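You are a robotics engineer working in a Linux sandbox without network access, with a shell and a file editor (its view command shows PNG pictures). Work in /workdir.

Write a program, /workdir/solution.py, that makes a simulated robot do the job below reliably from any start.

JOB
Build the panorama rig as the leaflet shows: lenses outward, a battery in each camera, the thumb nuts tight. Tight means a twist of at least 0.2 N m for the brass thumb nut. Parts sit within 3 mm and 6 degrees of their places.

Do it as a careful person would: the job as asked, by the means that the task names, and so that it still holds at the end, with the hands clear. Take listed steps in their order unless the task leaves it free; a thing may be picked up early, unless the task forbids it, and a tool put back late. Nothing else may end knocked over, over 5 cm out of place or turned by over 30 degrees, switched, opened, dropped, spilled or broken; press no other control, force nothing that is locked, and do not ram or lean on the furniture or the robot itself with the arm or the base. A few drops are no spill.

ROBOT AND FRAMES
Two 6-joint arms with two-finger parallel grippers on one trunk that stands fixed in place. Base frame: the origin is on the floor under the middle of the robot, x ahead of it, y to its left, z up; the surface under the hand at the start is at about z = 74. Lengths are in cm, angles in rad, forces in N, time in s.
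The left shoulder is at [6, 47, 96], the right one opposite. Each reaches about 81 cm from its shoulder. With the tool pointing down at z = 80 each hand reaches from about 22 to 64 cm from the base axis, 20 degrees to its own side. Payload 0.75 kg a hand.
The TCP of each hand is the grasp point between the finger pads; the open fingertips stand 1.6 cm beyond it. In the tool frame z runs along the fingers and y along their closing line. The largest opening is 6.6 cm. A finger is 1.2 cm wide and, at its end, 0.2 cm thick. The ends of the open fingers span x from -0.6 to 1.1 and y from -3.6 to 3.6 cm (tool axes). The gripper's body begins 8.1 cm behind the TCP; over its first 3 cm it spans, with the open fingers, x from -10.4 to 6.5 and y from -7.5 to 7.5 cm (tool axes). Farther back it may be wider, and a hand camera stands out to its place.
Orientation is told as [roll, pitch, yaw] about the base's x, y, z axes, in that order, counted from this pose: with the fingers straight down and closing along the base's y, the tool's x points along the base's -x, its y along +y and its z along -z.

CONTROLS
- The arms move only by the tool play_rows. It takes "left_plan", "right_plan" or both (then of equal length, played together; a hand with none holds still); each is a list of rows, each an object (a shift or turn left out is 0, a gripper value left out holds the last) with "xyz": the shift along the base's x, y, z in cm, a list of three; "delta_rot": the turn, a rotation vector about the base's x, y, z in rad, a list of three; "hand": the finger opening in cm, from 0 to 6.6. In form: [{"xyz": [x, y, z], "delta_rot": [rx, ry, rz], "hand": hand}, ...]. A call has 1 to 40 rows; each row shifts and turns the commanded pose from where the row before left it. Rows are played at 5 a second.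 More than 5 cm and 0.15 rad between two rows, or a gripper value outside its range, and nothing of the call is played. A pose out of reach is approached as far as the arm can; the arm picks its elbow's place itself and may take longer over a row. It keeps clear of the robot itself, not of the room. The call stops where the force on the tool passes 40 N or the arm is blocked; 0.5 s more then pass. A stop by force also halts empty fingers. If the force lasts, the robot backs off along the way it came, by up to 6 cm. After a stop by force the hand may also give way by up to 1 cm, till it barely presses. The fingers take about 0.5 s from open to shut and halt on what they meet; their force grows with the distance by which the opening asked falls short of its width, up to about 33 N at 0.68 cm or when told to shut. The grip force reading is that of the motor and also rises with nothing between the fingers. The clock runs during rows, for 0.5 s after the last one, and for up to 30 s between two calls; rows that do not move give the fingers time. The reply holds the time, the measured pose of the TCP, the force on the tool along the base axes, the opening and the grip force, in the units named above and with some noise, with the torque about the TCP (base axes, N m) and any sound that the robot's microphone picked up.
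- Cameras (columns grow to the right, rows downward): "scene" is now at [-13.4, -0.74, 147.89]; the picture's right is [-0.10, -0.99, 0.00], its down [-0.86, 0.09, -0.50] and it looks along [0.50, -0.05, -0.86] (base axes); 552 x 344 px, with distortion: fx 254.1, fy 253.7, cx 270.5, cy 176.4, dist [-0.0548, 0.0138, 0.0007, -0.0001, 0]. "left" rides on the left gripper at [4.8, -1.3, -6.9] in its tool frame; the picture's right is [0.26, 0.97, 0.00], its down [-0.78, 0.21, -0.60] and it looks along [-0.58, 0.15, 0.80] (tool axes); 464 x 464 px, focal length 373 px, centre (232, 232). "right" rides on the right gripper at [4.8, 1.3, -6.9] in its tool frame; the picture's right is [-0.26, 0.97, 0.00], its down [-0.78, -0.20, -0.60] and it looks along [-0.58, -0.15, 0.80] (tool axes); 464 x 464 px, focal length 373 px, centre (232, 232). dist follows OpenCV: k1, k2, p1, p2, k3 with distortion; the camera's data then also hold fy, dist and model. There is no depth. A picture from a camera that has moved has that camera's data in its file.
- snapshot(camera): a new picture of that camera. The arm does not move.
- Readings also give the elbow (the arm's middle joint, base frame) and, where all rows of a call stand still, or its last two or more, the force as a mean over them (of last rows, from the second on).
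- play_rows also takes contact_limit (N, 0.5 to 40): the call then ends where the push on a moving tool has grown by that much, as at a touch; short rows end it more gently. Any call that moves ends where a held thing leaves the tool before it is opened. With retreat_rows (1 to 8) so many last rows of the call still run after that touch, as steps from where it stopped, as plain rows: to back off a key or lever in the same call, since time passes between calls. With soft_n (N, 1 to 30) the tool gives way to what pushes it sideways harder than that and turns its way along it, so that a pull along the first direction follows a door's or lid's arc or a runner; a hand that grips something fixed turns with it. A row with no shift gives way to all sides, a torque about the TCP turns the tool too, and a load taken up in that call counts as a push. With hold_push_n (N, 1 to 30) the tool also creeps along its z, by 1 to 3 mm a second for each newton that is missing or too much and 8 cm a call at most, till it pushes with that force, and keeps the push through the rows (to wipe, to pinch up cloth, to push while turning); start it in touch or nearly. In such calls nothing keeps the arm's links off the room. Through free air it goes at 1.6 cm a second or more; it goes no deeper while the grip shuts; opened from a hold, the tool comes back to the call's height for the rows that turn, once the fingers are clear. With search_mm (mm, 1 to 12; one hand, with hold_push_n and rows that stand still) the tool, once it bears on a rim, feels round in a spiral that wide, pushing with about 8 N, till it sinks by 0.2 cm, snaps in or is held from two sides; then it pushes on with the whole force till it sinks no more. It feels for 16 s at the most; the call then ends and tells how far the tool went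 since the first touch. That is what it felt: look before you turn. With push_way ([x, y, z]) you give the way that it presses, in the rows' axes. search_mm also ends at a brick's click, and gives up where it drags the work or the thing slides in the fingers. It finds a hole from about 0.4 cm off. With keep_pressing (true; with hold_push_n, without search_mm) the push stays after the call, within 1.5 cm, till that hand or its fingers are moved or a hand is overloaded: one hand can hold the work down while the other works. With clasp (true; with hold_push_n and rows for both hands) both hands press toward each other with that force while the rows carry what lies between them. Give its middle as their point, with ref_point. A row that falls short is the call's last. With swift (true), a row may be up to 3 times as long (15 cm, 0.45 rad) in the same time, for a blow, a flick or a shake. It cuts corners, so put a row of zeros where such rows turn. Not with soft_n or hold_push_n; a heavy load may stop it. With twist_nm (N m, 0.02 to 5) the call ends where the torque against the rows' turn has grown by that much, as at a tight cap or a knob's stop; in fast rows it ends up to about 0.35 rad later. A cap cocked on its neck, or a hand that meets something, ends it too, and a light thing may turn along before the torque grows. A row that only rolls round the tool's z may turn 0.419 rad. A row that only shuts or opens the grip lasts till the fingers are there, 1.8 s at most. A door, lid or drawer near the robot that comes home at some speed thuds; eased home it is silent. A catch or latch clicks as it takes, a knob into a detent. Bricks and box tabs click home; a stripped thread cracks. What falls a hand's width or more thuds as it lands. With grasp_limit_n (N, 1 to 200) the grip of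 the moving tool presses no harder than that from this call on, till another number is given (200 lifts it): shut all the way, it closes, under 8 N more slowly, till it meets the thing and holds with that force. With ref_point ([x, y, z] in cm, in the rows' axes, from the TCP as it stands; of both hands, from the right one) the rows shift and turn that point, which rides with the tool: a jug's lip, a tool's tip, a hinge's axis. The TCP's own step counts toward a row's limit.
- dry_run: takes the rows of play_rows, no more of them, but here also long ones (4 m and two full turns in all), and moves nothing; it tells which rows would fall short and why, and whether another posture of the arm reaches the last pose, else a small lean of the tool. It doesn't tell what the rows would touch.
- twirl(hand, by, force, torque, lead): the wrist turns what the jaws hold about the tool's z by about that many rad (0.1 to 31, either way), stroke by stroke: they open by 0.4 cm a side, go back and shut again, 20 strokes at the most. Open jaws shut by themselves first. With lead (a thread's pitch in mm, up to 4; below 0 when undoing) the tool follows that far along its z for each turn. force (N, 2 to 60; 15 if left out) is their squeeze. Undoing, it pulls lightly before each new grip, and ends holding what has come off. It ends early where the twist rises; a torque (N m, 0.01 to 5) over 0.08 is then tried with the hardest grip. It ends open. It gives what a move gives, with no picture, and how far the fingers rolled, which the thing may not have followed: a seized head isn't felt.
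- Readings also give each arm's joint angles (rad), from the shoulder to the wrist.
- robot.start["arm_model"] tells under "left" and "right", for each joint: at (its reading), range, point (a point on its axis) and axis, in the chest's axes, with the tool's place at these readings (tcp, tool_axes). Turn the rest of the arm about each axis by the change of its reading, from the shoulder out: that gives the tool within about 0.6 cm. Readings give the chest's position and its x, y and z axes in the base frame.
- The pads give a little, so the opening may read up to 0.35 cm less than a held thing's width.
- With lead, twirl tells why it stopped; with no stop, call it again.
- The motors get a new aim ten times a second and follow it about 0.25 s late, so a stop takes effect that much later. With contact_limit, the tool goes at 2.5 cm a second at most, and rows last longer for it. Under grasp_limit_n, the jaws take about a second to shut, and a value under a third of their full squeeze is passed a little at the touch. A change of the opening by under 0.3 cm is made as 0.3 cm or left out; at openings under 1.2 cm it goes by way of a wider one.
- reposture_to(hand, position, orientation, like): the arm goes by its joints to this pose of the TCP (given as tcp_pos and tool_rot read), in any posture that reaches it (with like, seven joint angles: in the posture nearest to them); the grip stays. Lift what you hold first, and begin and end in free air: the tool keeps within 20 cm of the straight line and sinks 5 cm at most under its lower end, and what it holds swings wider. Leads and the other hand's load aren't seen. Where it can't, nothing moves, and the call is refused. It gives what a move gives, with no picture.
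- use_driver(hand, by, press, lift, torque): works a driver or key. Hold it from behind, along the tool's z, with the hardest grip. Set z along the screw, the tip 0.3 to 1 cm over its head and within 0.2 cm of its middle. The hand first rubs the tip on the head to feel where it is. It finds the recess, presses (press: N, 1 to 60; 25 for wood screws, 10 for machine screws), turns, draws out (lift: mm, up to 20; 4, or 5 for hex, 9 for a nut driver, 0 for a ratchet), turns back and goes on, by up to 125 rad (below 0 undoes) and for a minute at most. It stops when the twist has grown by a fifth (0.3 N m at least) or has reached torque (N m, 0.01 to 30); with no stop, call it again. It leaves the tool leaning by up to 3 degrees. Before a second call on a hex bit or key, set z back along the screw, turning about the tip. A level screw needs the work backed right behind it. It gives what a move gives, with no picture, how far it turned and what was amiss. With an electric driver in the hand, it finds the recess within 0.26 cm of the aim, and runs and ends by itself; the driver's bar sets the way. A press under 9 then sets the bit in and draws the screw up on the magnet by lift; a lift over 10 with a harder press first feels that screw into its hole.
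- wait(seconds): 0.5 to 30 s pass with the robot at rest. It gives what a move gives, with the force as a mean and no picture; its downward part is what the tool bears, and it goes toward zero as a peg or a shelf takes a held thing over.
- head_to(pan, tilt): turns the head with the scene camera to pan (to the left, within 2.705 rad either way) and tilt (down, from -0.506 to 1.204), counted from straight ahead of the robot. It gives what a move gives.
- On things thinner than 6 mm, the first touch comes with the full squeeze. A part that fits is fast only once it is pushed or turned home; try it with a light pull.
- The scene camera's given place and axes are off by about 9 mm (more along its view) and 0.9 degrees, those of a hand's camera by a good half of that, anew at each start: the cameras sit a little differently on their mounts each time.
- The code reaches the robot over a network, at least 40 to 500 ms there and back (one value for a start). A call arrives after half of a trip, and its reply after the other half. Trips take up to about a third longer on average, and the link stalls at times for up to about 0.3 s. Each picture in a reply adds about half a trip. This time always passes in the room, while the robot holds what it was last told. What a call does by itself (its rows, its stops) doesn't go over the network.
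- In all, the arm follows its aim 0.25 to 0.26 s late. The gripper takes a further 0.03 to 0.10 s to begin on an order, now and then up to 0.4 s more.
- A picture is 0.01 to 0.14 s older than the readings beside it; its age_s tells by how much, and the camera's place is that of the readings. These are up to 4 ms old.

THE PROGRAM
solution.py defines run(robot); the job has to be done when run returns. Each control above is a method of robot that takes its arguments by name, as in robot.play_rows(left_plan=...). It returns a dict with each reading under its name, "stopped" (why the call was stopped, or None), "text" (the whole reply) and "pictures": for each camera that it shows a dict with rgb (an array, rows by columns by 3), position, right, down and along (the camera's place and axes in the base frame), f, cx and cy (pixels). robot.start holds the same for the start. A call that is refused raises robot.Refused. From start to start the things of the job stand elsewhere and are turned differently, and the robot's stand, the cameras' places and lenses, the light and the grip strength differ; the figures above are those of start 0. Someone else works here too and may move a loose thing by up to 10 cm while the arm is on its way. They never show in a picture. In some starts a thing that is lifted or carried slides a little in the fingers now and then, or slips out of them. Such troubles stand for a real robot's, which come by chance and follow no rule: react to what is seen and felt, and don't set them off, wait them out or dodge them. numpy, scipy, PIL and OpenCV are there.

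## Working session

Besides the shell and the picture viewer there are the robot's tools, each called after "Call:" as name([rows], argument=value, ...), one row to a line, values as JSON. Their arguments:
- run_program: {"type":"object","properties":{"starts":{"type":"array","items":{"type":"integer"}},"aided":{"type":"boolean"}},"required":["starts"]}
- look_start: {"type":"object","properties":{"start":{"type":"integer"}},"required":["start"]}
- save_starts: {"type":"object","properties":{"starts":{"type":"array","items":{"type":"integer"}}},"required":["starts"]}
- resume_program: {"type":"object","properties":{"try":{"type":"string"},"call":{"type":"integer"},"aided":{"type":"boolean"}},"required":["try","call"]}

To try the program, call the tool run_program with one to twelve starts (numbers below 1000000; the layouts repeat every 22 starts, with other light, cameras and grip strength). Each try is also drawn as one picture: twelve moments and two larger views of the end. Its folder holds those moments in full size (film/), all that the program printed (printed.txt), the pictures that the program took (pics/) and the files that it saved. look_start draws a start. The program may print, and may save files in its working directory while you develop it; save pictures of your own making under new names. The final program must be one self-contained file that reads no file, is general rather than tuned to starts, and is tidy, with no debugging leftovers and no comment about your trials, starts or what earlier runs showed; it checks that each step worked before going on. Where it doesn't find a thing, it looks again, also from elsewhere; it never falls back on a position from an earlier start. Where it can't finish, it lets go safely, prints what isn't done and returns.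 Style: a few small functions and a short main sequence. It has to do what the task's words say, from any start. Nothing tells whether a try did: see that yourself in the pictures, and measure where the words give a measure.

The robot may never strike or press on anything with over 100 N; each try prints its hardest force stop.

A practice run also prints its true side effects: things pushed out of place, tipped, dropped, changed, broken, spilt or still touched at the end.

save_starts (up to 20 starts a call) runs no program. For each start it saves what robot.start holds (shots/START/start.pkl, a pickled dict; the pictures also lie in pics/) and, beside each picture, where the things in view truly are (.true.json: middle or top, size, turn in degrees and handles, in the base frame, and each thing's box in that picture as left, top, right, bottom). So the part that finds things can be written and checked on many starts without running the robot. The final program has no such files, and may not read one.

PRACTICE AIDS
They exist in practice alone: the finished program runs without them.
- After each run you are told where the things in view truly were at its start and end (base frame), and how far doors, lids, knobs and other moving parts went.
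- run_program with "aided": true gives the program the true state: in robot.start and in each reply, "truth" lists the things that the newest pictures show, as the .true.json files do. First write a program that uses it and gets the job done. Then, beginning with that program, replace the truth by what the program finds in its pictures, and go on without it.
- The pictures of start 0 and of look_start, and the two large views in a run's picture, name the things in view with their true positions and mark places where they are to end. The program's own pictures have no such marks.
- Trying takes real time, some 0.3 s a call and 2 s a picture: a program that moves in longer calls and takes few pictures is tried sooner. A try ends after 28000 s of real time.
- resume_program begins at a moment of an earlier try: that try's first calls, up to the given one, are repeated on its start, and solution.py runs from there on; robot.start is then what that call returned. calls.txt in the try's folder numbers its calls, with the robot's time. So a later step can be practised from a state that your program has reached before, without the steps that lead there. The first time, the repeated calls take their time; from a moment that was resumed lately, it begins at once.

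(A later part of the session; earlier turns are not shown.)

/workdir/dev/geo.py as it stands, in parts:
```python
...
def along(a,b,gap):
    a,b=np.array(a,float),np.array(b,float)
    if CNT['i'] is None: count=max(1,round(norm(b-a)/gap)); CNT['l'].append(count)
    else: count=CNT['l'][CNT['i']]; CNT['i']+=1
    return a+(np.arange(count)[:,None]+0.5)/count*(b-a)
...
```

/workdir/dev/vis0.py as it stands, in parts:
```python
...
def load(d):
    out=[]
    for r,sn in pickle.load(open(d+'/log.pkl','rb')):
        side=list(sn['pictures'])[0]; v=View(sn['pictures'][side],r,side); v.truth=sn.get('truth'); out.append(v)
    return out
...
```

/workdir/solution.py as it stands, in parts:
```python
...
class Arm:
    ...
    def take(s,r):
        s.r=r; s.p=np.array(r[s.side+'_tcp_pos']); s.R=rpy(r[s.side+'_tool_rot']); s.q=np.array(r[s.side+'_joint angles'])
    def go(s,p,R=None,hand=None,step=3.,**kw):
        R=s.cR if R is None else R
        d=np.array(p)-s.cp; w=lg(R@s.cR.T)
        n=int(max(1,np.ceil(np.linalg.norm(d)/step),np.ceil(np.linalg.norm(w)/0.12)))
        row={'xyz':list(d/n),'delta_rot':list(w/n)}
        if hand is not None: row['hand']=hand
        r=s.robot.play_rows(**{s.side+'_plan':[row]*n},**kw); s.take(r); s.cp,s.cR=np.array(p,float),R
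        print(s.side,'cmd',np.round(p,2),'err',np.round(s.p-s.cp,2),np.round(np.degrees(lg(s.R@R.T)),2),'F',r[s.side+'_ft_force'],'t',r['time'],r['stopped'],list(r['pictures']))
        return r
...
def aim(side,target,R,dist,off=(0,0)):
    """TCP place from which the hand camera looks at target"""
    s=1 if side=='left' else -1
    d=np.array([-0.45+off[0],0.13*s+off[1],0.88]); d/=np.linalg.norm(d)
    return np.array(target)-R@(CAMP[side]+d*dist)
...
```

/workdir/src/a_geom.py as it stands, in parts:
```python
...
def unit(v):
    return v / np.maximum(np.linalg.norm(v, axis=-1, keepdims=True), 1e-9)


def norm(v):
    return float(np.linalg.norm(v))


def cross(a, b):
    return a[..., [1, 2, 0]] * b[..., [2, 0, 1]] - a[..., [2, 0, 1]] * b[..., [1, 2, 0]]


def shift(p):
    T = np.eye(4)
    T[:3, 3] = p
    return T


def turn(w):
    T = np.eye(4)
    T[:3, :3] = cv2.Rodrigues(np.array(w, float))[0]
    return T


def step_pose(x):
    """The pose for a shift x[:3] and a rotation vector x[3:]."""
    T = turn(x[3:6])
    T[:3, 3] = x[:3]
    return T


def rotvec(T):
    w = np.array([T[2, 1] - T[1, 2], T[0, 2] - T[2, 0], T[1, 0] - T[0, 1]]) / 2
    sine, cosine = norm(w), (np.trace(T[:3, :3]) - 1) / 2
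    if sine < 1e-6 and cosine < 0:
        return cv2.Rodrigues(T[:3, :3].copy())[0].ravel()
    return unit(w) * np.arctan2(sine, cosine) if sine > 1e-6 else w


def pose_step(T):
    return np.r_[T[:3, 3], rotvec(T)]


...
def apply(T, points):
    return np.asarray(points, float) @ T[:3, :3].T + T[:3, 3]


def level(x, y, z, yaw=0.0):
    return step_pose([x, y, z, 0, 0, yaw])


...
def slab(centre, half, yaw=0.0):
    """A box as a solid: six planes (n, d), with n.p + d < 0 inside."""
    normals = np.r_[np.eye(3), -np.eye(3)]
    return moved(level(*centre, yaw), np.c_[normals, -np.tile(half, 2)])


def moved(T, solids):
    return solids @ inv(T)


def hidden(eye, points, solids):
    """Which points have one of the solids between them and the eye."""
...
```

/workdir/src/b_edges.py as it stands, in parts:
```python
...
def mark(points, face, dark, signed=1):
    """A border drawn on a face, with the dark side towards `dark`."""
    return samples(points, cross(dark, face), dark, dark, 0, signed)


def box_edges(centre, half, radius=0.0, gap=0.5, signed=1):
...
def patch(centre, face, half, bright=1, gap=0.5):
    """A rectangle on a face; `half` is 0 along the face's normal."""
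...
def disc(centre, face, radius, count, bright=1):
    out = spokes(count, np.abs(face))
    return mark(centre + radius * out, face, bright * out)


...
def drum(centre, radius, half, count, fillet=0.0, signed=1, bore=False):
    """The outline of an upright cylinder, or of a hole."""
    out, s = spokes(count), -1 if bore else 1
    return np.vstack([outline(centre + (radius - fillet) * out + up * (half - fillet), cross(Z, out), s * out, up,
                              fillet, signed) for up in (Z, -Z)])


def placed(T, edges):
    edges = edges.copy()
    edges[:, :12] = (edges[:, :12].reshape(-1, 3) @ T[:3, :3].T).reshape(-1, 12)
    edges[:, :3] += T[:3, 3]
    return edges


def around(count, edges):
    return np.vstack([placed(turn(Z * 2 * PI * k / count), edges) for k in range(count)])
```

```bash
cd /workdir && cat > src/c_shapes.py <<'E'

# ---------------------------------------------------------------- the things of the job

POCKET_RADIUS, POST_RADIUS = 5.955, 7.8
FLOOR_OF_BASE, WALL_TOP, POST_TOP = 0.875, 2.05, 10.3
POCKETS = [turn(Z * k * PI / 3) @ shift(X * POCKET_RADIUS) for k in range(6)]
POSTS = [turn(Z * (1 + 4 * k) * PI / 6) @ shift(X * POST_RADIUS) for k in range(3)]
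UPRIGHT, FLAT, SIDEWAYS, INVERTED = np.eye(4), turn(Y * PI / 2), turn(X * PI / 2), turn(X * PI)
HALF_TURNS = [np.eye(4)] + [turn(axis * PI) for axis in (X, Y, Z)]


class Shape:
    """A kind of thing: the colour mix in which it is bright, its edges, and the boxes that it fills."""

    def __init__(self, name, colour, edges, boxes, cores=(), gap=0.7):
        self.name, self.colour, self.edges = name, colour, np.vstack(edges)
        self.solids = np.array([slab(*box) for box in boxes])
        self.cores = np.array([slab(*box) for box in cores]).reshape(-1, 6, 4)
        skins = []
        for centre, half, *yaw in boxes:
            axes = [np.linspace(-h, h, int(np.ceil(2 * h / gap)) + 1) for h in half]
            grid = np.stack(np.meshgrid(*axes), -1).reshape(-1, 3)
            skins.append(apply(level(*centre, *yaw), grid[(np.abs(grid) > np.array(half) - 1e-6).any(1)]))
        points = np.vstack(skins)
        self.points = points[np.unique((points * 2 / gap).round(), axis=0, return_index=True)[1]]
        self.size = np.linalg.norm(points, axis=1).max()


def round_boxes(z, radius, half, count=4):
    a = PI / count / 2
    return [((0, 0, z), (radius * np.cos(a), radius * np.sin(a), half), 2 * a * k) for k in range(count)]


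def ring_boxes(count, centre, half, start=0.0):
    yaws = start + np.arange(count) * 2 * PI / count
    return [(apply(turn(Z * yaw), centre), half, yaw) for yaw in yaws]


def base_shape():
    walls = [((4.495, 0), (0.128, 1.872)), ((7.417, 0), (0.13, 1.872)),
             ((6.205, 2.512), (1.025, 0.13)), ((6.205, -2.512), (1.025, 0.13))]
    tops = np.vstack([patch(np.r_[c, WALL_TOP], Z, np.r_[h, 0], gap=0.6) for c, h in walls])
    edges = [around(6, tops), disc(Z * FLOOR_OF_BASE, Z, 9.1, 90)]
    edges += [placed(post, rod(Z * 1.2, Z * 9.8, 0.28, 0.8, signed=0)) for post in POSTS]
    posts = ring_boxes(3, (POST_RADIUS, 0, POST_TOP / 2), (0.27, 0.27, POST_TOP / 2), PI / 6)
    boxes = round_boxes(FLOOR_OF_BASE / 2, 9.1, FLOOR_OF_BASE / 2, 6) + posts
    for c, h in walls:
        boxes += ring_boxes(6, (*c, 1.45), (*h, WALL_TOP - 1.45))
    return Shape('base', GREY, edges, boxes)


def camera_shape():
    """x is the way the lens looks, z the way the slot opens."""
    body, block, lens = (1.25, 2.3, 3.3), (0.3, 1.32, 1.32), np.array([1.545, 0.4, 1.55])
    edges = [box_edges(0 * Z, body, 0.38), box_edges(lens, block, 0.235, 0.4),
             patch(Z * 3.3, Z, np.array([0.607, 1.66, 0]), gap=0.3),
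             disc(lens + X * 0.355, X, 1.16, 14, -1), disc(lens + X * 0.355, X, 0.93, 14)]
    return Shape('camera', (0, -0.5, -0.5), edges, [(0 * Z, body), (lens, block)],
                 [(0 * Z, (1.12, 2.17, 3.17)), (lens - X * 0.15, (0.35, 1.22, 1.22))])


def battery_shape():
    body = (0.55, 1.6, 1.7)
    labels = [patch(face * 0.55 - Z * 0.4, face, np.array([0, 1.33, 0.95]), -1, 0.4) for face in (X, -X)]
    return Shape('battery', (-1, 1.5, -0.5), [box_edges(0 * Z, body, 0.14, 0.25)] + labels, [(0 * Z, body)], gap=0.6)


def tube_shape():
    edges = [rod(Z * -3.6, Z * 3.6, 0.7, 0.3, signed=0), disc(Z * 3.72, Z, 0.39, 16, -1),
             disc(Z * 3.72, Z, 0.69, 16)]
    return Shape('tube', GREY, edges, round_boxes(0, 0.7, 3.75), gap=0.5)


def plate_shape():
    top = Z * 0.48
    ring = np.vstack([disc(top, Z, 6.67, 66), disc(top, Z, 5.4, 54, -1)])
    ring = ring[np.cos(3 * np.arctan2(ring[:, 1], ring[:, 0])) < 0.87]
    eye = disc(top + X * POST_RADIUS, Z, 1.09, 14)
    arm = [eye[eye[:, 6] > -0.6], disc(top + X * POST_RADIUS, Z, 0.42, 8, -1)]
    arm += [mark(along(top + (1.7, 0.6 * s, 0), top + (5, 0.6 * s, 0), 0.5), Z, s * Y) for s in (1, -1)]
    boxes = (ring_boxes(12, (6.0, 0, 0.24), (0.6, 1.7, 0.24)) + ring_boxes(3, (3.5, 0, 0.24), (3.5, 0.6, 0.24))
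             + ring_boxes(3, (POST_RADIUS, 0, 0.24), (1, 1, 0.24)) + round_boxes(1.43, 1.2, 1.43))
    return Shape('plate', (0, -1, 1), [ring, around(3, np.vstack(arm))], boxes, round_boxes(1.7, 1.3, 1.2, 2))


def nut_shape():
    """The origin is the middle of the knurled head; the collar is below it."""
    edges = [drum(0 * Z, 1.3, 0.49, 28, 0.05), rod(Z * -0.4, Z * 0.4, 1.3, 0.2), drum(Z * -0.75, 0.93, 0.25, 20)[40:],
             disc(Z * 0.5, Z, 0.335, 14, -1), disc(-Z, -Z, 0.4, 14, -1)]
    return Shape('nut', (0, 1, -1), edges, round_boxes(0, 1.3, 0.5) + round_boxes(-0.75, 0.93, 0.25),
                 round_boxes(0, 1.24, 0.43), gap=0.5)


def holder_shape(name, half, height, slots=0):
    edges = [patch(Z * height, Z, np.r_[half, 0], gap=0.6)]
    edges += [patch(Z * height + Y * 3 * (k - (slots - 1) / 2), Z, np.array([1.74, 0.68, 0]), -1) for k in range(slots)]
    return Shape(name, GREY, edges, [(Z * height / 2, (*half, height / 2))])


GREY, MAT_HALF = (1 / 3,) * 3, np.array([16.5, 40])
BASE, CAMERA, BATTERY = base_shape(), camera_shape(), battery_shape()
TUBE, PLATE, NUT = tube_shape(), plate_shape(), nut_shape()
TRAY, STAND = holder_shape('tray', (2.5, 9.3), 1.6, 6), holder_shape('stand', (1.8, 7.5), 1.0)
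MAT = Shape('mat', (1, 0, -1), [patch(0 * Z, Z, np.r_[MAT_HALF, 0], gap=1.5)], [(-Z * 0.4, (*MAT_HALF, 0.4))], gap=40)


class Thing:
    def __init__(self, shape, pose):
        self.shape, self.pose, self.fitted = shape, pose, False

    @property
    def at(self):
        return self.pose[:3, 3]

    def points(self):
        return apply(self.pose, self.shape.points)

E
cat > src/d_arm.py <<'E'

# ---------------------------------------------------------------- the arms

UPPER_ARM, FOREARM, HAND, BEND = 30.594, 30.0, 19.98, 0.1974
DOWN = turn(Y * PI)
SHOULDERS = {'left': np.array([6, 47.0, 96]), 'right': np.array([6, -47.0, 96])}
MOUNTS = {'left': step_pose([4.78, -1.27, -6.95, -0.5443, -0.4183, 1.263]),
          'right': step_pose([4.78, 1.27, -6.95, -0.448, -0.583, 1.7595])}
ERROR_SPREAD = np.array([0.4] * 3 + [0.008] * 3 + [0.02, 0.015, 0.015, 0.04, 0.04, 0.04] + [0.3] * 3 + [0.006] * 3)
FRICTION = np.array([0.005, 0.012, 0.010, 0.007, 0.005, 0.005])
WIDE = 6.6


def forward(q):
    """The tool's pose, from the shoulder, for waist, shoulder, elbow, forearm roll, wrist pitch and spin."""
    return (turn(Z * q[0]) @ turn(Y * (q[1] + BEND)) @ shift(Z * UPPER_ARM) @ turn(Y * (q[2] - BEND))
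            @ shift(Z * FOREARM) @ turn(Z * q[3]) @ turn(Y * q[4]) @ turn(Z * q[5]) @ shift(Z * HAND))


def backward(T):
    """The joints for tool poses (one or many) counted from the shoulder."""
    x, y, z = np.moveaxis(T[..., :3, 3] - HAND * T[..., :3, 2], -1, 0)
    waist = np.arctan2(y, x)
    elbow = np.arccos(np.clip((x * x + y * y + z * z - UPPER_ARM ** 2 - FOREARM ** 2) / (2 * UPPER_ARM * FOREARM), -1, 1))
    rise = np.arctan2(np.hypot(x, y), z) - np.arctan2(FOREARM * np.sin(elbow), UPPER_ARM + FOREARM * np.cos(elbow))
    c, s, cp, sp = np.cos(waist), np.sin(waist), np.cos(rise + elbow), np.sin(rise + elbow)
    forearm = np.stack([c * cp, s * cp, -sp, -s, c, 0 * c, c * sp, s * sp, cp], -1).reshape(*np.shape(c), 3, 3)
    M = forearm @ T[..., :3, :3]
    return np.stack([waist, rise - BEND, elbow + BEND, np.arctan2(M[..., 1, 2], M[..., 0, 2]),
                     np.arccos(np.clip(M[..., 2, 2], -1, 1)), np.arctan2(M[..., 2, 1], -M[..., 2, 0])], -1)


def within_limits(q, slack=0.0):
    low, high = [-1.9, -1.5, 0.58, -2.2, 0.22, -2.92], [1.9, 1.12, 2.6, 2.2, 2.08, 2.92]
    return ((q > np.add(low, slack)) & (q < np.subtract(high, slack))).all(-1)


def fingers(opening):
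    """The two tapering fingers as solids in the tool's frame."""
    one = np.array([[0, 0, 1, -1.55], [0, 0, -1, -7.3], [0, -1, 0, opening / 2], [0, 1, 0.46, -0.913 - opening / 2],
                    [-1, 0, 0.35, -0.643], [1, 0, 0.314, -1.337]])
    one /= np.linalg.norm(one[:, :3], axis=1, keepdims=True)
    return np.array([one, one * [1, -1, 1, 1]])


class Arm:
    """One arm. Its true pose is the read one with 18 errors: of its foot, its joints and its camera's mount."""

    def __init__(self, robot, side):
        self.robot, self.side, self.shoulder = robot, side, SHOULDERS[side]
        self.correct(np.zeros(18))
        self.read(robot.start)
        self.aim, self.asked = self.q.copy(), self.opening
        self.leads = np.array([-FRICTION, FRICTION])

    def correct(self, errors):
        self.errors, self.root = errors, shift(self.shoulder) @ step_pose(errors[:6])
        self.mount = step_pose(errors[12:]) @ MOUNTS[self.side]

    def read(self, reply):
        roll, pitch, yaw = reply[self.side + '_tool_rot']
        place = np.array(reply[self.side + '_tcp_pos']) - self.shoulder
        self.q = backward(shift(place) @ turn(Z * yaw) @ turn(Y * pitch) @ turn(X * roll) @ DOWN)
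        self.opening, self.reply = reply[self.side + '_opening'], reply

    def tool_at(self, q):
        return self.root @ forward(q + self.errors[6:12])

    def joints_for(self, T):
        return backward(inv(self.root) @ T) - self.errors[6:12]

    def reaches(self, T, slack=0.0):
        return within_limits(self.joints_for(T), slack)

    @property
    def tool(self):
        return self.tool_at(self.q)

    def play(self, aims, opening=None, rest=1, **options):
        """Takes the joints' aims through the given ones, one a row."""
        poses = [forward(q) for q in [self.aim, *aims]]
        rows = [{'xyz': (b - a)[:3, 3].tolist(), 'delta_rot': rotvec(b @ inv(a)).tolist()}
                for a, b in zip(poses, poses[1:])] + [{} for _ in range(rest)]
        if opening is not None:
            rows[0]['hand'] = self.asked = float(np.clip(opening, 0, WIDE))
        for k in range(0, len(rows), 40):
            self.read(self.robot.play_rows(**{self.side + '_plan': rows[k:k + 40]}, **options))
            if self.reply['stopped']:
                self.aim = self.q + self.leads.mean(0)
                return False
        self.aim = np.array([self.aim, *aims][-1])
        return True

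    def follow(self, path, pace=3.0, learn=True, **options):
        """Moves through joint readings. Each joint is aimed beyond its goal by what its friction and sag take."""
        q, lead, ways, aims = self.q, self.aim - self.q, np.zeros(6), [self.aim]
        for goal in path:
            going = np.abs(goal - q) > 3e-4
            ways = np.where(going, np.sign(goal - q), ways)
            lead = np.where(going, self.leads[(ways > 0) * 1, range(6)], lead)
            q = np.where(going, goal, q)
            change, gap = q + lead - aims[-1], pose_step(inv(forward(aims[-1])) @ forward(q + lead))
            count = max(1, np.abs(change[1:]).sum() / 0.4, norm(gap[:3]) / pace, norm(gap[3:]) / 0.11)
            aims += list(np.linspace(aims[-1], q + lead, int(np.ceil(count)) + 1)[1:])
        start = self.q
        if not self.play(aims[1:], **options):
            return False
        if learn:
            self.learn_leads(ways, self.q - start)
        return True

    def learn_leads(self, ways, travel):
        far = np.abs(travel).max() > 0.06
        for joint in np.flatnonzero(ways):
            way, k = ways[joint], int(ways[joint] > 0)
            surprise = self.aim[joint] - self.q[joint] - self.leads[k, joint]
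            if not far and way * travel[joint] < 3e-4:
                surprise += way * 7e-4
            self.leads[k, joint] += surprise
            self.leads[1 - k, joint] += surprise * far

    def line(self, goal, pace=2.0, start=None, **options):
        start = self.tool if start is None else start
        gap = pose_step(inv(start) @ goal)
        count = int(np.ceil(max(norm(gap[:3]) / pace, norm(gap[3:]) / 0.09, 1)))
        path = [self.joints_for(start @ step_pose(gap * k / count)) for k in range(1, count + 1)]
        return self.follow(path, **options)

    def settle(self, goal, point=0 * Z, within=0.1, tries=7):
        """Brings a point that rides on the tool to where it is with the tool at `goal`."""
        for attempt in range(tries + 1):
            error = apply(goal, point) - apply(self.tool, point)
            aligned = norm(rotvec(inv(self.tool) @ goal)) < 0.006 + 0.08 * within
            if (aligned and norm(error * [1, 1, 0.5]) < within) or attempt == tries:
                return norm(error * [1, 1, 0.5]) < 2 * within
            q = self.joints_for(goal)
            if aligned:
                effect = [apply(self.tool_at(self.q + 1e-4 * d), point) - apply(self.tool, point) for d in np.eye(6)[:3]]
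                q = self.q + np.r_[np.linalg.solve(np.transpose(effect), error * 1e-4), 0, 0, 0]
            if not self.follow([q]):
                return False

    def jaws(self, opening, **options):
        return self.play([], opening, rest=2, **options)

    def snap(self):
        return View(self, self.robot.snapshot(camera=self.side)['pictures'][self.side])

    def viewpoint(self, target, span, spin, lean=0.0, sway=0.0):
        """A tool pose from which the camera sees `target` between the fingers; it leans out as far as it must."""
        sight = self.mount[:3, 3] + span * unit(self.mount[:3, 2] - 0.14 * self.mount[:3, 1])
        heading = turn(Z * np.arctan2(*(target - self.shoulder)[1::-1]))
        for more in np.arange(0, 1.2, 0.08):
            T = shift(target) @ heading @ turn(-Y * (lean + more)) @ turn(X * sway) @ turn(Z * spin) @ DOWN @ shift(-sight)
            if self.reaches(T, 0.05):
                return T
        return None

E
cat > src/e_vision.py <<'E'

# ---------------------------------------------------------------- seeing

class View:
    """A picture of a hand camera, with the arm's readings."""

    def __init__(self, arm, picture):
        self.arm, self.q, self.opening = arm, arm.q, arm.opening
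        self.rgb, self.f = picture['rgb'], picture['f']
        self.centre = np.array([picture['cx'], picture['cy']]) - 0.5
        self.light = np.percentile(self.rgb[:300:4, ::4].reshape(-1, 3).mean(1), 70)
        self.channels = {}
        self.locate()

    def locate(self):
        self.tool = self.arm.tool_at(self.q)
        self.pose = self.tool @ self.arm.mount
        self.eye, self.fingers = self.pose[:3, 3], moved(self.tool, fingers(self.opening))

    def channel(self, colour):
        if colour not in self.channels:
            self.channels[colour] = cv2.GaussianBlur(self.rgb @ np.float32(np.divide(colour, self.light)), (0, 0), 0.7)
        return self.channels[colour]

    def project(self, points):
        local = apply(inv(self.pose), points)
        return local[..., :2] / np.maximum(local[..., 2:], 0.1) * self.f + self.centre, local[..., 2]

    def holds(self, pixels, border=4):
        return ((pixels > border) & (pixels < np.array(self.rgb.shape[1::-1]) - 1 - border)).all(-1)


def sample(image, pixels):
    flat = pixels.reshape(-1, pixels.shape[-2], 2).astype(np.float32)
    return cv2.remap(image, flat, None, cv2.INTER_LINEAR, borderMode=cv2.BORDER_REPLICATE).reshape(pixels.shape[:-1])


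def screens(view, at, size, others):
    """The solids that may stand between the camera and a thing."""
    solids, way = [view.fingers - [0, 0, 0, 0.12]], at - view.eye
    for other in others:
        part = np.clip((other.at - view.eye) @ way / (way @ way), 0, 1)
        if norm(view.eye + part * way - other.at) < other.shape.size + size:
            solids.append(moved(other.pose, other.shape.solids))
    return np.vstack(solids)


def showing(view, shape, pose, solids):
    """The edge samples that should show: places, dark sides, pixels, depths and whether their sign is known."""
    eye, edges = apply(inv(pose), view.eye), shape.edges
    side = cross(edges[:, 3:6], unit(edges[:, :3] - eye))
    keep = ((side * edges[:, 6:9]).sum(1) >= 0) & ((side * edges[:, 9:12]).sum(1) >= 0) & ((side * side).sum(1) > 0.07)
    edges, side = edges[keep], unit(side[keep])
    points = edges[:, :3] + side * edges[:, 12:13]
    pixels, depth = view.project(apply(pose, points))
    keep = view.holds(pixels) & (depth > 1)
    keep[keep] = ~hidden(eye, points[keep], np.vstack([shape.cores, solids @ pose]))
    return points[keep], side[keep], pixels[keep], depth[keep], edges[keep, 13] > 0


def nearest_step(image, pixels, normals, signed, reach):
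    """How far along each normal the picture turns dark, and by how much."""
    steps = np.arange(-reach - 1, reach + 1.01, 0.5)
    line = pixels[:, None] + steps[:, None] * normals[:, None]
    beside = (normals[:, ::-1] * [1, -1])[:, None]
    profile = sample(image, np.array([line - beside, line, line + beside])).mean(0)
    slope = profile[:, :-2] - profile[:, 2:]
    slope = np.where(signed[:, None], slope, np.abs(slope))
    before, here, after = slope[:, :-2], slope[:, 1:-1], slope[:, 2:]
    merit = np.sqrt(np.maximum(here, 0)) * ((here >= before) & (here > after)) * np.exp(-(steps[2:-2] / reach) ** 2)
    best = np.arange(len(pixels)), merit.argmax(1)
    fine = 0.25 * (before - after)[best] / np.minimum((before - 2 * here + after)[best], -1e-6)
    return steps[2:-2][best[1]] + np.clip(fine, -0.25, 0.25), here[best] * (merit[best] > 0)


def measure(view, shape, pose, solids, reach):
    """For each edge sample: how its pixel moves with the pose, how far off it is, and how clear."""
    points, side, pixels, depth, signed = showing(view, shape, pose, solids)
    if len(points) == 0:
        return np.zeros((0, 8))
    normals = (side @ (inv(view.pose) @ pose)[:3, :3].T)[:, :2]
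    offset, contrast = nearest_step(view.channel(shape.colour), pixels, unit(normals), signed, reach)
    gain = side * (view.f / depth / np.linalg.norm(normals, axis=1))[:, None]
    return np.c_[gain, cross(points, gain), offset, np.clip((contrast - 0.008) / 0.03, 0, 1)]


class Fit:
    """A shape's pose fitted to the edges in some views; `spread` says how far the guess may be off (cm, rad)."""

    def __init__(self, shape, guess, views, others=(), reaches=(8, 5, 3, 2), spread=(1.0, 0.3)):
        self.shape, self.pose = shape, guess
        views = [v for v in views if v.holds(v.project(guess[:3, 3])[0], -shape.size * 15)]
        solids = [screens(v, guess[:3, 3], shape.size, others) for v in views]
        prior = np.diag(np.resize(np.repeat(spread, 6 // len(spread)), 6) ** -2.0) * 2
        for reach in reaches:
            rows = np.vstack([np.zeros((0, 8))] + [measure(v, shape, self.pose, s, reach) for v, s in zip(views, solids)])
            J, offset, clear = rows[:, :6], rows[:, 6], rows[:, 7]
            drift, x = pose_step(inv(guess) @ self.pose), np.zeros(6)
            for _ in range(4):
                weighted = J.T * (clear / (1 + ((offset - J @ x) / (0.3 * reach)) ** 2))
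                x = np.linalg.solve(weighted @ J + prior, weighted @ offset - prior @ drift)
            self.pose = self.pose @ step_pose(x)
        self.information, self.count = weighted @ J, len(rows)
        self.hits = (clear * np.exp(-0.5 * ((offset - J @ x) / 1.2) ** 2)).sum()
        self.support = self.hits / (self.count + 5)
        self.merit = self.hits - 0.45 * self.count


def nudge(view, shape, guess, others=(), reach=24, yaws=(0,)):
    """The guess, turned and shifted across the picture to where its edges meet the most contrast."""
    image = cv2.GaussianBlur(view.channel(shape.colour), (0, 0), 1.4)
    slopes = [cv2.Sobel(image, cv2.CV_32F, *d) / 8 for d in ((1, 0), (0, 1))]
    moves = np.mgrid[-reach:reach + 1:2, -reach:reach + 1:2].reshape(2, -1).T
    solids, best = screens(view, guess[:3, 3], shape.size, others), (-1, guess)
    for yaw in yaws:
        pose = guess @ turn(Z * yaw)
        _, side, pixels, _, signed = showing(view, shape, pose, solids)
        if len(pixels) < 10:
            continue
        few = slice(None, None, 1 + len(pixels) // 200)
        normals, spots = unit((side[few] @ (inv(view.pose) @ pose)[:3, :3].T)[:, :2]), pixels[few] + moves[:, None]
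        fall = -sample(slopes[0], spots) * normals[:, 0] - sample(slopes[1], spots) * normals[:, 1]
        score = np.tanh(np.where(signed[few], fall, np.abs(fall) / 2) / 0.02).mean(1)
        move = np.r_[moves[score.argmax()], 0] * view.project(pose[:3, 3])[1] / view.f
        best = max(best, (score.max(), shift(view.pose[:3, :3] @ move) @ pose), key=lambda b: b[0])
    return best[1]


CELL, CORNER, CELLS = 0.25, np.array([18.0, -70.0]), (280, 520)


def mosaic(views, colour, z):
    """The views laid over each other as seen from above at height z: the mean slopes along x and y."""
    total, count = np.zeros((2, *CELLS), np.float32), np.zeros(CELLS, np.float32)
    cells = np.array([[0, CELL, CORNER[0]], [CELL, 0, CORNER[1]], [0, 0, z], [0, 0, 1]])
    for view in views:
        lens = np.array([[view.f, 0, view.centre[0]], [0, view.f, view.centre[1]], [0, 0, 1]])
        warp = lens @ (inv(view.pose) @ cells)[:3]
        flat, free = (cv2.warpPerspective(image, warp, CELLS[::-1], flags=cv2.INTER_LINEAR | cv2.WARP_INVERSE_MAP)
                      for image in (cv2.blur(view.channel(colour), (3, 3)), open_part(view)))
        depth = warp[2, 0] * np.arange(CELLS[1]) + warp[2, 1] * np.arange(CELLS[0])[:, None] + warp[2, 2]
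        weight = cv2.erode(free, np.ones((3, 3))) * np.clip((60 - depth) / 25, 0, 1) * (depth > 5)
        slopes = np.array([cv2.Sobel(flat, cv2.CV_32F, *d) for d in ((0, 1), (1, 0))]) / 8
        total += slopes * (weight / (np.hypot(*slopes) + 0.04))
        count += weight
    return total / (count + 0.5)


def open_part(view):
    """1 where the fingers leave the picture free."""
    free = np.ones(view.rgb.shape[:2], np.float32)
    for s in (1, -1):
        corners = [(x, s * (view.opening / 2 + y), z) for xs, ys, z in (((-0.5, 1.3), (-0.3, 0.6), 1.9), ((-2, 2.5), (-0.3, 2.8), -3))
                   for x in xs for y in ys]
        cv2.fillConvexPoly(free, cv2.convexHull(np.int32(view.project(apply(view.tool, corners))[0])), 0)
    return free


def hunt(views, shape, rest, z, top, yaws, count):
    """The likeliest poses of a shape that rests with its origin at height z, from its edges `top` above that."""
    edges = placed(rest, shape.edges)
    side = cross(edges[:, 3:6], -Z)
    keep = (((side * edges[:, 6:9]).sum(1) >= -1e-6) & ((side * edges[:, 9:12]).sum(1) >= -1e-6)
            & (np.abs(edges[:, 5]) < 0.1) & (np.abs(edges[:, 2] - top) < 0.45))
    points, side = (edges[:, :3] + side * edges[:, 12:13])[keep], side[keep]
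    slopes = [cv2.GaussianBlur(s, (0, 0), 0.8) for s in mosaic(views, shape.colour, z + top)]
    radius, scores = int(np.linalg.norm(points[:, :2], axis=1).max() / CELL) + 2, []
    for yaw in yaws:
        R, kernels = turn(Z * yaw), np.zeros((2, 2 * radius + 1, 2 * radius + 1), np.float32)
        cells = tuple((apply(R, points)[:, :2] / CELL).round().astype(int).T + radius)
        for axis in range(2):
            np.add.at(kernels[axis], cells, -apply(R, side)[:, axis] / len(points))
        scores.append(sum(cv2.filter2D(s, -1, k, borderType=cv2.BORDER_CONSTANT) for s, k in zip(slopes, kernels)))
    best, which = np.max(scores, 0), np.argmax(scores, 0)
    peaks = np.argwhere(best == cv2.dilate(best, np.ones((11, 11))))
    peaks = peaks[np.argsort(-best[tuple(peaks.T)])[:count]]
    return [(best[i, j], level(*(CORNER + CELL * np.array([i, j])), z, yaws[which[i, j]]) @ rest) for i, j in peaks]

E
cat > dev/build.py <<'E'
import sys,glob
def source(): return ''.join(open(f).read() for f in sorted(glob.glob('/workdir/src/*.py')))
if __name__=='__main__':
    s=source()+''.join(open(f).read() for f in sys.argv[1:])
    compile(s,'solution.py','exec'); open('/workdir/solution.py','w').write(s); print(len(s.splitlines()),'lines')
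E
cat > dev/x1.py <<'E'

import pickle
SURVEY={'left':[(36,34),(60,36),(62,12),(38,10)],'right':[(36,-46),(60,-48),(58,-20),(36,-16)]}
def run(robot):
    arms={s:Arm(robot,s) for s in SHOULDERS}; views=[]
    homes={s:level(30,38*np.sign(a.shoulder[1]),100)@DOWN for s,a in arms.items()}
    for s,a in arms.items():
        a.follow([a.joints_for(homes[s])],opening=WIDE)
    log=[]
    for s,a in arms.items():
        spins=[-1.9,0,1.9]
        for xy in SURVEY[s]:
            for spin in spins:
                T=a.viewpoint(np.r_[xy,76],32,spin)
                a.follow([a.joints_for(T)]); pic=robot.snapshot(camera=s)['pictures'][s]; log.append((s,a.q,a.opening,pic,'survey'))
                print(s,xy,spin,T[:3,3].round(1),(a.tool-T)[:3,3].round(2),(a.leads.mean(0)*1e3).round(1),a.reply['stopped'],a.reply['time'])
            spins=spins[::-1]
        c=np.array([52,-6,76.])
        for span,spin,lean,sway in [(24,-2.4,.3,0),(30,-1.3,0,.4),(22,-.7,.6,-.4),(28,0,0,0),(22,.7,.6,.4),(30,1.3,0,-.4),(24,2.4,.3,0)]:
            T=a.viewpoint(c,span,spin,lean,sway)
            if T is None: print('none'); continue
            a.follow([a.joints_for(T)]); pic=robot.snapshot(camera=s)['pictures'][s]; log.append((s,a.q,a.opening,pic,'base'))
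            print(s,spin,T[:3,3].round(1),(a.tool-T)[:3,3].round(2),a.reply['stopped'],a.reply['time'])
        a.follow([a.joints_for(homes[s])])
    pickle.dump(log,open('log.pkl','wb'))
    print('\n'*25)
E
cat > dev/t0.py <<'E'
import sys; sys.path.insert(0,'/workdir/dev')
import build,pickle,time
exec(build.source())
np.set_printoptions(precision=2,suppress=True,linewidth=200)
class R: start=pickle.load(open('/workdir/shots/0/start.pkl','rb'))
for sh in (BASE,CAMERA,BATTERY,TUBE,PLATE,NUT,TRAY,STAND,MAT): print(sh.name,len(sh.edges),len(sh.points),len(sh.solids),round(sh.size,1))
SURVEY={'left':[(36,34),(60,36),(62,12),(38,10)],'right':[(36,-46),(60,-48),(58,-20),(36,-16)]}
for s in SHOULDERS:
    a=Arm(R,s); print(a.q,a.tool[:3,3])
    for xy in SURVEY[s]:
        for spin in(-1.9,0,1.9):
            T=a.viewpoint(np.r_[xy,76],32,spin); print(xy,spin,T[:3,3],T[:3,2],(T@a.mount)[:3,2],a.joints_for(T))
    for c in ([48,-12,76.],[56,0,76.]):
      for span,spin,lean,sway in [(24,-2.4,.3,0),(30,-1.3,0,.4),(22,-.7,.6,-.4),(28,0,0,0),(22,.7,.6,.4),(30,1.3,0,-.4),(24,2.4,.3,0)]:
        T=a.viewpoint(np.array(c),span,spin,lean,sway); print(spin,None if T is None else (T[:3,3],T[:3,2],(T@a.mount)[:3,2],a.joints_for(T)))
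E
python3 dev/t0.py | sed 's/array//g'
```

```text
base 420 3094 33 13.1
camera 330 313 2 4.2
battery 264 122 1 2.4
tube 80 384 4 3.8
plate 198 856 22 8.9
nut 188 194 8 1.4
tray 198 644 1 9.8
stand 62 378 1 7.8
mat 150 6 1 43.3
[-0.93  0.4   1.25  0.    1.52 -0.92] [33.94  9.73 99.2 ]
(36, 34) -1.9 [40.79 43.25 97.12] [-0. -0. -1.] [-0.27 -0.53 -0.8 ] [-0.11  0.01  1.86 -0.    1.27  2.2 ]
(36, 34) 0 [25.7  35.54 97.12] [ 0. -0. -1.] [ 0.59 -0.09 -0.8 ] [-0.53 -0.39  2.26  0.    1.27 -0.12]
(36, 34) 1.9 [37.87 23.76 97.12] [ 0.  0. -1.] [-0.11  0.59 -0.8 ] [-0.63  0.15  1.68  0.    1.31 -2.12]
(60, 36) -1.9 [61.12 46.37 97.11] [ 0.08 -0.02 -1.  ] [-0.1  -0.59 -0.8 ] [-0.01  0.68  0.84 -0.02  1.54  2.1 ]
(60, 36) 0 [49.61 35.38 97.12] [ 0. -0. -1.] [ 0.6   0.04 -0.8 ] [-0.26  0.34  1.41  0.    1.4  -0.06]
(60, 36) 1.9 [60.58 27.05 97.78] [ 0.16 -0.03 -0.99] [-0.1   0.53 -0.84] [-0.36  0.77  0.65  0.03  1.55 -2.06]
(62, 12) -1.9 [62.45 23.97 96.28] [ 0.27 -0.17 -0.95] [-0.13 -0.62 -0.77] [-0.37  0.75  0.78 -0.06  1.3   2.1 ]
(62, 12) 0 [50.64 15.94 96.25] [ 0.07 -0.04 -1.  ] [ 0.62 -0.21 -0.75] [-0.61  0.64  0.94  0.    1.48 -0.05]
(62, 12) 1.9 [53.5   7.11 97.41] [ 0.39 -0.24 -0.89] [ 0.33  0.38 -0.86] [-0.72  0.65  0.96  0.09  1.06 -2.09]
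(38, 10) -1.9 [46.33 16.26 97.12] [-0. -0. -1.] [-0.48 -0.36 -0.8 ] [-0.65  0.55  1.07 -0.    1.52  2.11]
(38, 10) 0 [29.39 15.86 97.12] [ 0. -0. -1.] [ 0.49 -0.34 -0.8 ] [-0.93  0.14  1.7   0.    1.31 -0.07]
(38, 10) 1.9 [34.13  1.25 97.52] [ 0.05 -0.06 -1.  ] [ 0.2   0.53 -0.83] [-1.02  0.61  0.95  0.01  1.5  -2.07]
-2.4 (([49.43, -4.46, 89.54]), ([ 0.34, -0.47, -0.81]), ([-0.29, -0.46, -0.84]), ([-0.85,  0.84,  0.93, -0.08,  0.76,  2.54]))
-1.3 (([41.5 , -2.93, 94.44]), ([ 0.49, -0.01, -0.87]), ([ 0.21, -0.57, -0.8 ]), ([-1.09,  0.82,  0.76,  0.45,  1.33,  1.04]))
-0.7 (([47.86,  0.29, 81.75]), ([-0.02, -0.65, -0.76]), ([ 0.02, -0.97, -0.22]), ([-0.67,  0.89,  1.14, -0.79,  0.81,  1.58]))
0 (([39.17, -3.36, 91.16]), ([ 0.14, -0.19, -0.97]), ([ 0.56, -0.52, -0.64]), ([-0.99,  0.8 ,  0.85,  0.01,  1.26, -0.04]))
0.7 (([ 35.95, -10.68,  82.09]), ([ 0.62, -0.2 , -0.76]), ([ 0.96, -0.04, -0.26]), ([-1.25,  0.99,  0.93,  0.73,  0.91, -1.5 ]))
1.3 (([41.24, -4.51, 95.04]), ([-0.07, -0.57, -0.82]), ([ 0.46, -0.23, -0.86]), ([-0.83,  0.73,  0.94, -0.51,  1.1 , -0.93]))
2.4 (([ 43.52, -10.95,  90.87]), ([ 0.34, -0.47, -0.81]), ([ 0.25,  0.13, -0.96]), ([-1.01,  0.92,  0.72,  0.04,  0.88, -2.47]))
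-2.4 (([57.54,  6.15, 90.21]), ([ 0.32, -0.3 , -0.9 ]), ([-0.29, -0.41, -0.86]), ([-0.66,  0.88,  0.76, -0.05,  1.04,  2.51]))
-1.3 (([48.95,  6.58, 95.27]), ([ 0.43,  0.13, -0.89]), ([ 0.27, -0.47, -0.84]), ([-0.9 ,  0.77,  0.81,  0.44,  1.4 ,  1.07]))
-0.7 (([53.45, 12.02, 81.75]), ([ 0.11, -0.64, -0.76]), ([ 0.21, -0.95, -0.22]), ([-0.46,  0.77,  1.38, -0.89,  0.74,  1.72]))
0 (([46.55,  5.88, 92.08]), ([ 0.12, -0.11, -0.99]), ([ 0.61, -0.37, -0.7 ]), ([-0.79,  0.74,  0.91,  0.01,  1.33, -0.04]))
0.7 (([43.93, -1.07, 82.09]), ([ 0.65, -0.07, -0.76]), ([ 0.95,  0.15, -0.26]), ([-1.08,  0.85,  1.21,  0.82,  0.82, -1.65]))
1.3 (([50.2 ,  3.85, 96.4 ]), ([-0.06, -0.48, -0.87]), ([ 0.39, -0.04, -0.92]), ([-0.64,  0.85,  0.64, -0.44,  1.4 , -1.1 ]))
2.4 (([52.28, -0.67, 91.09]), ([ 0.37, -0.35, -0.86]), ([ 0.16,  0.23, -0.96]), ([-0.81,  0.84,  0.84,  0.03,  0.92, -2.47]))
[0.87 0.07 1.41 0.   1.68 0.87] [ 30.25 -18.26 108.16]
(36, -46) -1.9 [ 41.5  -37.16  97.12] [-0. -0. -1.] [-0.31 -0.51 -0.8 ] [ 0.27  0.07  1.79 -0.    1.29  2.14]
(36, -46) 0 [ 25.86 -43.66  97.12] [ 0.  0. -1.] [ 0.58 -0.13 -0.8 ] [ 0.17 -0.49  2.33 -0.    1.29  0.13]
(36, -46) 1.9 [ 37.06 -56.36  97.12] [-0.  0. -1.] [-0.06  0.59 -0.8 ] [-0.29 -0.07  1.95  0.    1.26 -2.23]
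(60, -48) -1.9 [ 62.51 -39.39  97.78] [ 0.16 -0.   -0.99] [-0.21 -0.49 -0.84] [ 0.14  0.7   0.78 -0.03  1.5   2.06]
(60, -48) 0 [ 49.99 -45.14  97.12] [ 0. -0. -1.] [ 0.57 -0.16 -0.8 ] [ 0.04  0.3   1.47 -0.    1.38  0.06]
(60, -48) 1.9 [ 58.84 -58.37  97.11] [ 0.08 -0.   -1.  ] [ 0.03  0.59 -0.8 ] [-0.22  0.63  0.93  0.02  1.5  -2.1 ]
(58, -20) -1.9 [ 54.54 -12.04  97.89] [ 0.21  0.11 -0.97] [ 0.11 -0.5  -0.86] [ 0.64  0.78  0.64 -0.04  1.48  2.06]
(58, -20) 0 [ 47.84 -22.26  97.12] [ 0.  0. -1.] [ 0.58  0.13 -0.8 ] [ 0.53  0.46  1.21 -0.    1.47  0.06]
(58, -20) 1.9 [ 60.43 -30.44  96.97] [ 0.14  0.07 -0.99] [-0.2   0.57 -0.8 ] [ 0.28  0.69  0.83  0.03  1.46 -2.1 ]
(36, -16) -1.9 [33.8  -5.82 97.12] [ 0. -0. -1.] [ 0.13 -0.58 -0.8 ] [ 0.98  0.51  1.14 -0.    1.5   2.08]
(36, -16) 0 [ 27.08 -21.37  97.12] [ 0.  0. -1.] [ 0.51  0.31 -0.8 ] [ 0.88 -0.05  1.93 -0.    1.26  0.08]
(36, -16) 1.9 [ 43.96 -22.71  97.12] [-0.  0. -1.] [-0.46  0.38 -0.8 ] [ 0.57  0.34  1.41  0.    1.39 -2.13]
-2.4 (([47.12, -8.77, 91.2 ]), ([ 0.23,  0.19, -0.96]), ([-0.03, -0.38, -0.92]), ([ 0.76,  0.57,  1.26, -0.02,  1.01,  2.47]))
-1.3 (([ 47.18, -11.17,  97.52]), ([-0.25,  0.3 , -0.92]), ([ 0.16, -0.18, -0.97]), ([0.57, 0.76, 0.73, 0.4 , 1.69, 1.22]))
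-0.7 (([ 36.01, -10.22,  82.09]), ([ 0.65,  0.03, -0.76]), ([ 0.94, -0.21, -0.26]), ([ 1.13,  0.5 ,  1.9 , -1.11,  0.69,  2.13]))
0 (([ 40.3 , -15.58,  93.61]), ([ 0.,  0., -1.]), ([ 0.54,  0.25, -0.8 ]), ([ 0.74,  0.41,  1.41, -0.  ,  1.32,  0.05]))
0.7 (([ 44.74, -23.84,  81.75]), ([ 0.15,  0.63, -0.76]), ([ 0.27,  0.94, -0.22]), ([ 0.29,  0.45,  2.01,  1.19,  0.65, -2.22]))
1.3 (([ 44.3 , -15.04,  97.01]), ([ 0.25, -0.3 , -0.92]), ([ 0.13,  0.32, -0.94]), ([ 0.85,  0.54,  1.13, -0.4 ,  1.53, -1.12]))
2.4 (([ 50.94, -16.76,  90.52]), ([ 0.23,  0.19, -0.96]), ([-0.38,  0.34, -0.86]), ([ 0.58,  0.51,  1.39,  0.04,  0.95, -2.53]))
-2.4 (([52.27,  0.67, 91.09]), ([ 0.37,  0.35, -0.86]), ([ 0.16, -0.23, -0.96]), ([ 0.81,  0.84,  0.84, -0.03,  0.92,  2.47]))
-1.3 (([50.2 , -3.86, 96.4 ]), ([-0.06,  0.48, -0.87]), ([ 0.39,  0.04, -0.92]), ([0.64, 0.85, 0.64, 0.44, 1.4 , 1.1 ]))
-0.7 (([43.93,  1.06, 82.09]), ([ 0.65,  0.07, -0.76]), ([ 0.95, -0.15, -0.26]), ([ 1.08,  0.85,  1.21, -0.82,  0.82,  1.65]))
0 (([46.56, -5.88, 92.08]), ([ 0.12,  0.11, -0.99]), ([ 0.61,  0.37, -0.7 ]), ([ 0.79,  0.74,  0.91, -0.01,  1.33,  0.04]))
0.7 (([ 53.45, -12.02,  81.75]), ([ 0.11,  0.64, -0.76]), ([ 0.21,  0.95, -0.22]), ([ 0.46,  0.77,  1.38,  0.89,  0.74, -1.72]))
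1.3 (([48.95, -6.58, 95.27]), ([ 0.43, -0.13, -0.89]), ([ 0.27,  0.47, -0.84]), ([ 0.9 ,  0.77,  0.81, -0.44,  1.4 , -1.07]))
2.4 (([57.54, -6.15, 90.21]), ([ 0.32,  0.3 , -0.9 ]), ([-0.29,  0.41, -0.86]), ([ 0.66,  0.88,  0.76,  0.05,  1.04, -2.51]))
```

```bash
cd /workdir && python3 - <<'E'
s=open('src/d_arm.py').read()
a=s.index("        sight = self.mount[:3, 3] + span")
s=s[:a]+'''        sight = unit(self.mount[:3, 2] - 0.14 * self.mount[:3, 1])
        heading = shift(target) @ turn(Z * np.arctan2(*(target - self.shoulder)[1::-1]))
        for more in np.arange(0, 1.0, 0.08):
            T = heading @ turn(-Y * (lean + more)) @ turn(X * sway) @ turn(Z * spin) @ DOWN @ shift(-self.mount[:3, 3])
            T = T @ shift(-sight * max(span, (T[2, 3] - lowest) / min(T[2, :3] @ sight, -0.01)))
            if self.reaches(T, 0.05):
                return T
        return None

'''
s=s.replace("def viewpoint(self, target, span, spin, lean=0.0, sway=0.0):","def viewpoint(self, target, span, spin, lean=0.0, sway=0.0, lowest=91.0):")
open('src/d_arm.py','w').write(s)
for f in ('dev/t0.py','dev/x1.py'):
    s=open(f).read()
    s=s.replace("[(24,-2.4,.3,0),(30,-1.3,0,.4),(22,-.7,.6,-.4),(28,0,0,0),(22,.7,.6,.4),(30,1.3,0,-.4),(24,2.4,.3,0)]","[(22,-2.5,.6,0),(26,-1.5,0,.35),(24,-1.5,.3,-.3),(28,0,-.2,0),(24,1.5,.3,.3),(26,1.5,0,-.35),(22,2.5,.6,0)]")
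    open(f,'w').write(s)
E
python3 dev/t0.py | sed 's/array//g' | grep -E '^-?[0-9.]+ (\(\(|None)' | cut -c1-150; python3 dev/build.py dev/x1.py
```

```text
-2.5 (([49.73, -4.76, 91.  ]), ([ 0.33, -0.46, -0.83]), ([-0.3 , -0.39, -0.87]), ([-0.85,  0.86,  0.82, -0.07,  0.86,  2.63]))
-1.5 (([43.8 , -3.93, 91.02]), ([ 0.49, -0.1 , -0.87]), ([ 0.11, -0.59, -0.8 ]), ([-1.05,  0.85,  0.82,  0.43,  1.14,  1.22]))
-1.5 (([55.1 ,  7.21, 91.  ]), ([ 0.01, -0.52, -0.86]), ([-0.38, -0.81, -0.45]), ([-0.54,  0.9 ,  0.73, -0.48,  1.24,  2.08]))
0 (([39.52, -3.87, 91.63]), ([ 0.12, -0.16, -0.98]), ([ 0.55, -0.5 , -0.67]), ([-0.99,  0.88,  0.66,  0.01,  1.4 , -0.04]))
1.5 (([ 30.23, -14.44,  91.  ]), ([ 0.56, -0.28, -0.78]), ([ 0.8 ,  0.26, -0.55]), ([-1.34,  0.92,  0.75,  0.58,  1.08, -2.17]))
1.5 (([42.83, -7.34, 92.12]), ([-0.03, -0.55, -0.83]), ([ 0.42, -0.12, -0.9 ]), ([-0.86,  0.9 ,  0.71, -0.44,  1.12, -1.21]))
2.5 (([ 43.56, -10.04,  91.  ]), ([ 0.36, -0.51, -0.78]), ([ 0.22,  0.07, -0.97]), ([-1.  ,  0.83,  0.92,  0.04,  0.72, -2.57]))
-2.5 (([56.27,  7.44, 91.  ]), ([ 0.41, -0.39, -0.83]), ([-0.21, -0.44, -0.87]), ([-0.65,  0.69,  1.14, -0.09,  0.71,  2.66]))
-1.5 (([51.19,  6.24, 91.69]), ([ 0.45,  0.05, -0.89]), ([ 0.18, -0.52, -0.84]), ([-0.86,  0.78,  0.9 ,  0.41,  1.2 ,  1.24]))
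-1.5 (([59.82, 18.23, 91.  ]), ([ 0.06, -0.46, -0.89]), ([-0.24, -0.84, -0.48]), ([-0.36,  0.84,  0.82, -0.44,  1.27,  2.04]))
0 (([47.03,  5.43, 92.5 ]), ([ 0.09, -0.08, -0.99]), ([ 0.59, -0.35, -0.73]), ([-0.79,  0.82,  0.74,  0.  ,  1.46, -0.04]))
1.5 (([40.61, -6.41, 91.  ]), ([ 0.56, -0.12, -0.82]), ([ 0.7 ,  0.44, -0.57]), ([-1.14,  0.84,  0.86,  0.54,  1.1 , -2.14]))
1.5 (([50.97,  2.65, 92.61]), ([ 0.03, -0.5 , -0.87]), ([ 0.38,  0.02, -0.92]), ([-0.66,  0.83,  0.81, -0.42,  1.17, -1.23]))
2.5 (([52.21,  0.23, 91.  ]), ([ 0.41, -0.39, -0.83]), ([ 0.15,  0.16, -0.97]), ([-0.8 ,  0.76,  1.01,  0.04,  0.77, -2.56]))
-2.5 (([ 44.2, -12. ,  91. ]), ([ 0.43,  0.36, -0.83]), ([ 0.14, -0.17, -0.97]), ([ 0.75,  0.31,  1.8 , -0.08,  0.44,  2.62]))
-1.5 (([48.12, -9.93, 93.44]), ([-0.22,  0.26, -0.94]), ([ 0.09, -0.28, -0.95]), ([0.6 , 0.84, 0.71, 0.35, 1.62, 1.42]))
-1.5 (([36.84, -3.08, 91.  ]), ([ 0.41, -0.05, -0.91]), ([ 0.56, -0.57, -0.6 ]), ([ 1.1 ,  0.58,  1.28, -0.43,  1.16,  2.1 ]))
0 (([ 43.11, -13.23,  94.89]), ([-0.15, -0.13, -0.98]), ([ 0.41,  0.14, -0.9 ]), ([0.74, 0.71, 0.87, 0.01, 1.76, 0.04]))
1.5 (([ 51.48, -28.75,  91.  ]), ([ 0.03,  0.41, -0.91]), ([-0.22,  0.83, -0.52]), ([ 0.22,  0.44,  1.52,  0.45,  1.1 , -2.21]))
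1.5 (([ 46.92, -14.53,  93.34]), ([ 0.22, -0.26, -0.94]), ([-0.01,  0.32, -0.95]), ([ 0.8 ,  0.64,  1.07, -0.35,  1.47, -1.35]))
2.5 (([ 47.82, -19.44,  91.  ]), ([ 0.43,  0.36, -0.83]), ([-0.19,  0.45, -0.87]), ([ 0.55,  0.26,  1.87,  0.2 ,  0.42, -2.8 ]))
-2.5 (([52.21, -0.23, 91.  ]), ([ 0.41,  0.39, -0.83]), ([ 0.15, -0.16, -0.97]), ([ 0.8 ,  0.76,  1.01, -0.04,  0.77,  2.56]))
-1.5 (([50.97, -2.66, 92.61]), ([ 0.03,  0.5 , -0.87]), ([ 0.38, -0.02, -0.92]), ([0.66, 0.83, 0.81, 0.42, 1.17, 1.23]))
-1.5 (([40.61,  6.41, 91.  ]), ([ 0.56,  0.12, -0.82]), ([ 0.7 , -0.44, -0.57]), ([ 1.14,  0.84,  0.86, -0.54,  1.1 ,  2.14]))
0 (([47.03, -5.43, 92.51]), ([ 0.09,  0.08, -0.99]), ([ 0.59,  0.35, -0.73]), ([ 0.79,  0.82,  0.74, -0.  ,  1.46,  0.04]))
1.5 (([ 59.83, -18.23,  91.  ]), ([ 0.06,  0.46, -0.89]), ([-0.24,  0.84, -0.48]), ([ 0.36,  0.84,  0.82,  0.44,  1.27, -2.04]))
1.5 (([51.19, -6.24, 91.69]), ([ 0.45, -0.05, -0.89]), ([ 0.18,  0.52, -0.84]), ([ 0.86,  0.78,  0.9 , -0.41,  1.2 , -1.24]))
2.5 (([56.27, -7.43, 91.  ]), ([ 0.41,  0.39, -0.83]), ([-0.21,  0.44, -0.87]), ([ 0.65,  0.69,  1.14,  0.09,  0.71, -2.66]))
664 lines
```

```bash
cd /workdir && python3 - <<'E'
s=open('src/d_arm.py').read()
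s=s.replace('''    def settle(self, goal''','''    def arc(self, start, goal, height):
        """Joints on the way between two postures; the shoulder lifts the tool to `height` at least."""
        ends = self.tool_at(start), self.tool_at(goal)
        count = int(max(np.abs(goal - start).max() / 0.25, norm((ends[1] - ends[0])[:3, 3]) / 2.5)) + 2
        path = np.linspace(start, goal, count)
        for q, z in zip(path, np.linspace(ends[0][2, 3], ends[1][2, 3], count)):
            for _ in range(2):
                at = self.tool_at(q)[:3, 3]
                q[1] -= max(max(height, z) - at[2], 0) / norm((at - self.shoulder)[:2])
        return [*path, goal]

    def settle(self, goal''')
open('src/d_arm.py','w').write(s)
s=open('dev/x1.py').read()
s=s.replace("a.follow([a.joints_for(T)])","a.follow(a.arc(a.q,a.joints_for(T),0)[1:])")
open('dev/x1.py','w').write(s)
E
python3 dev/build.py dev/x1.py
```

```text
675 lines
```

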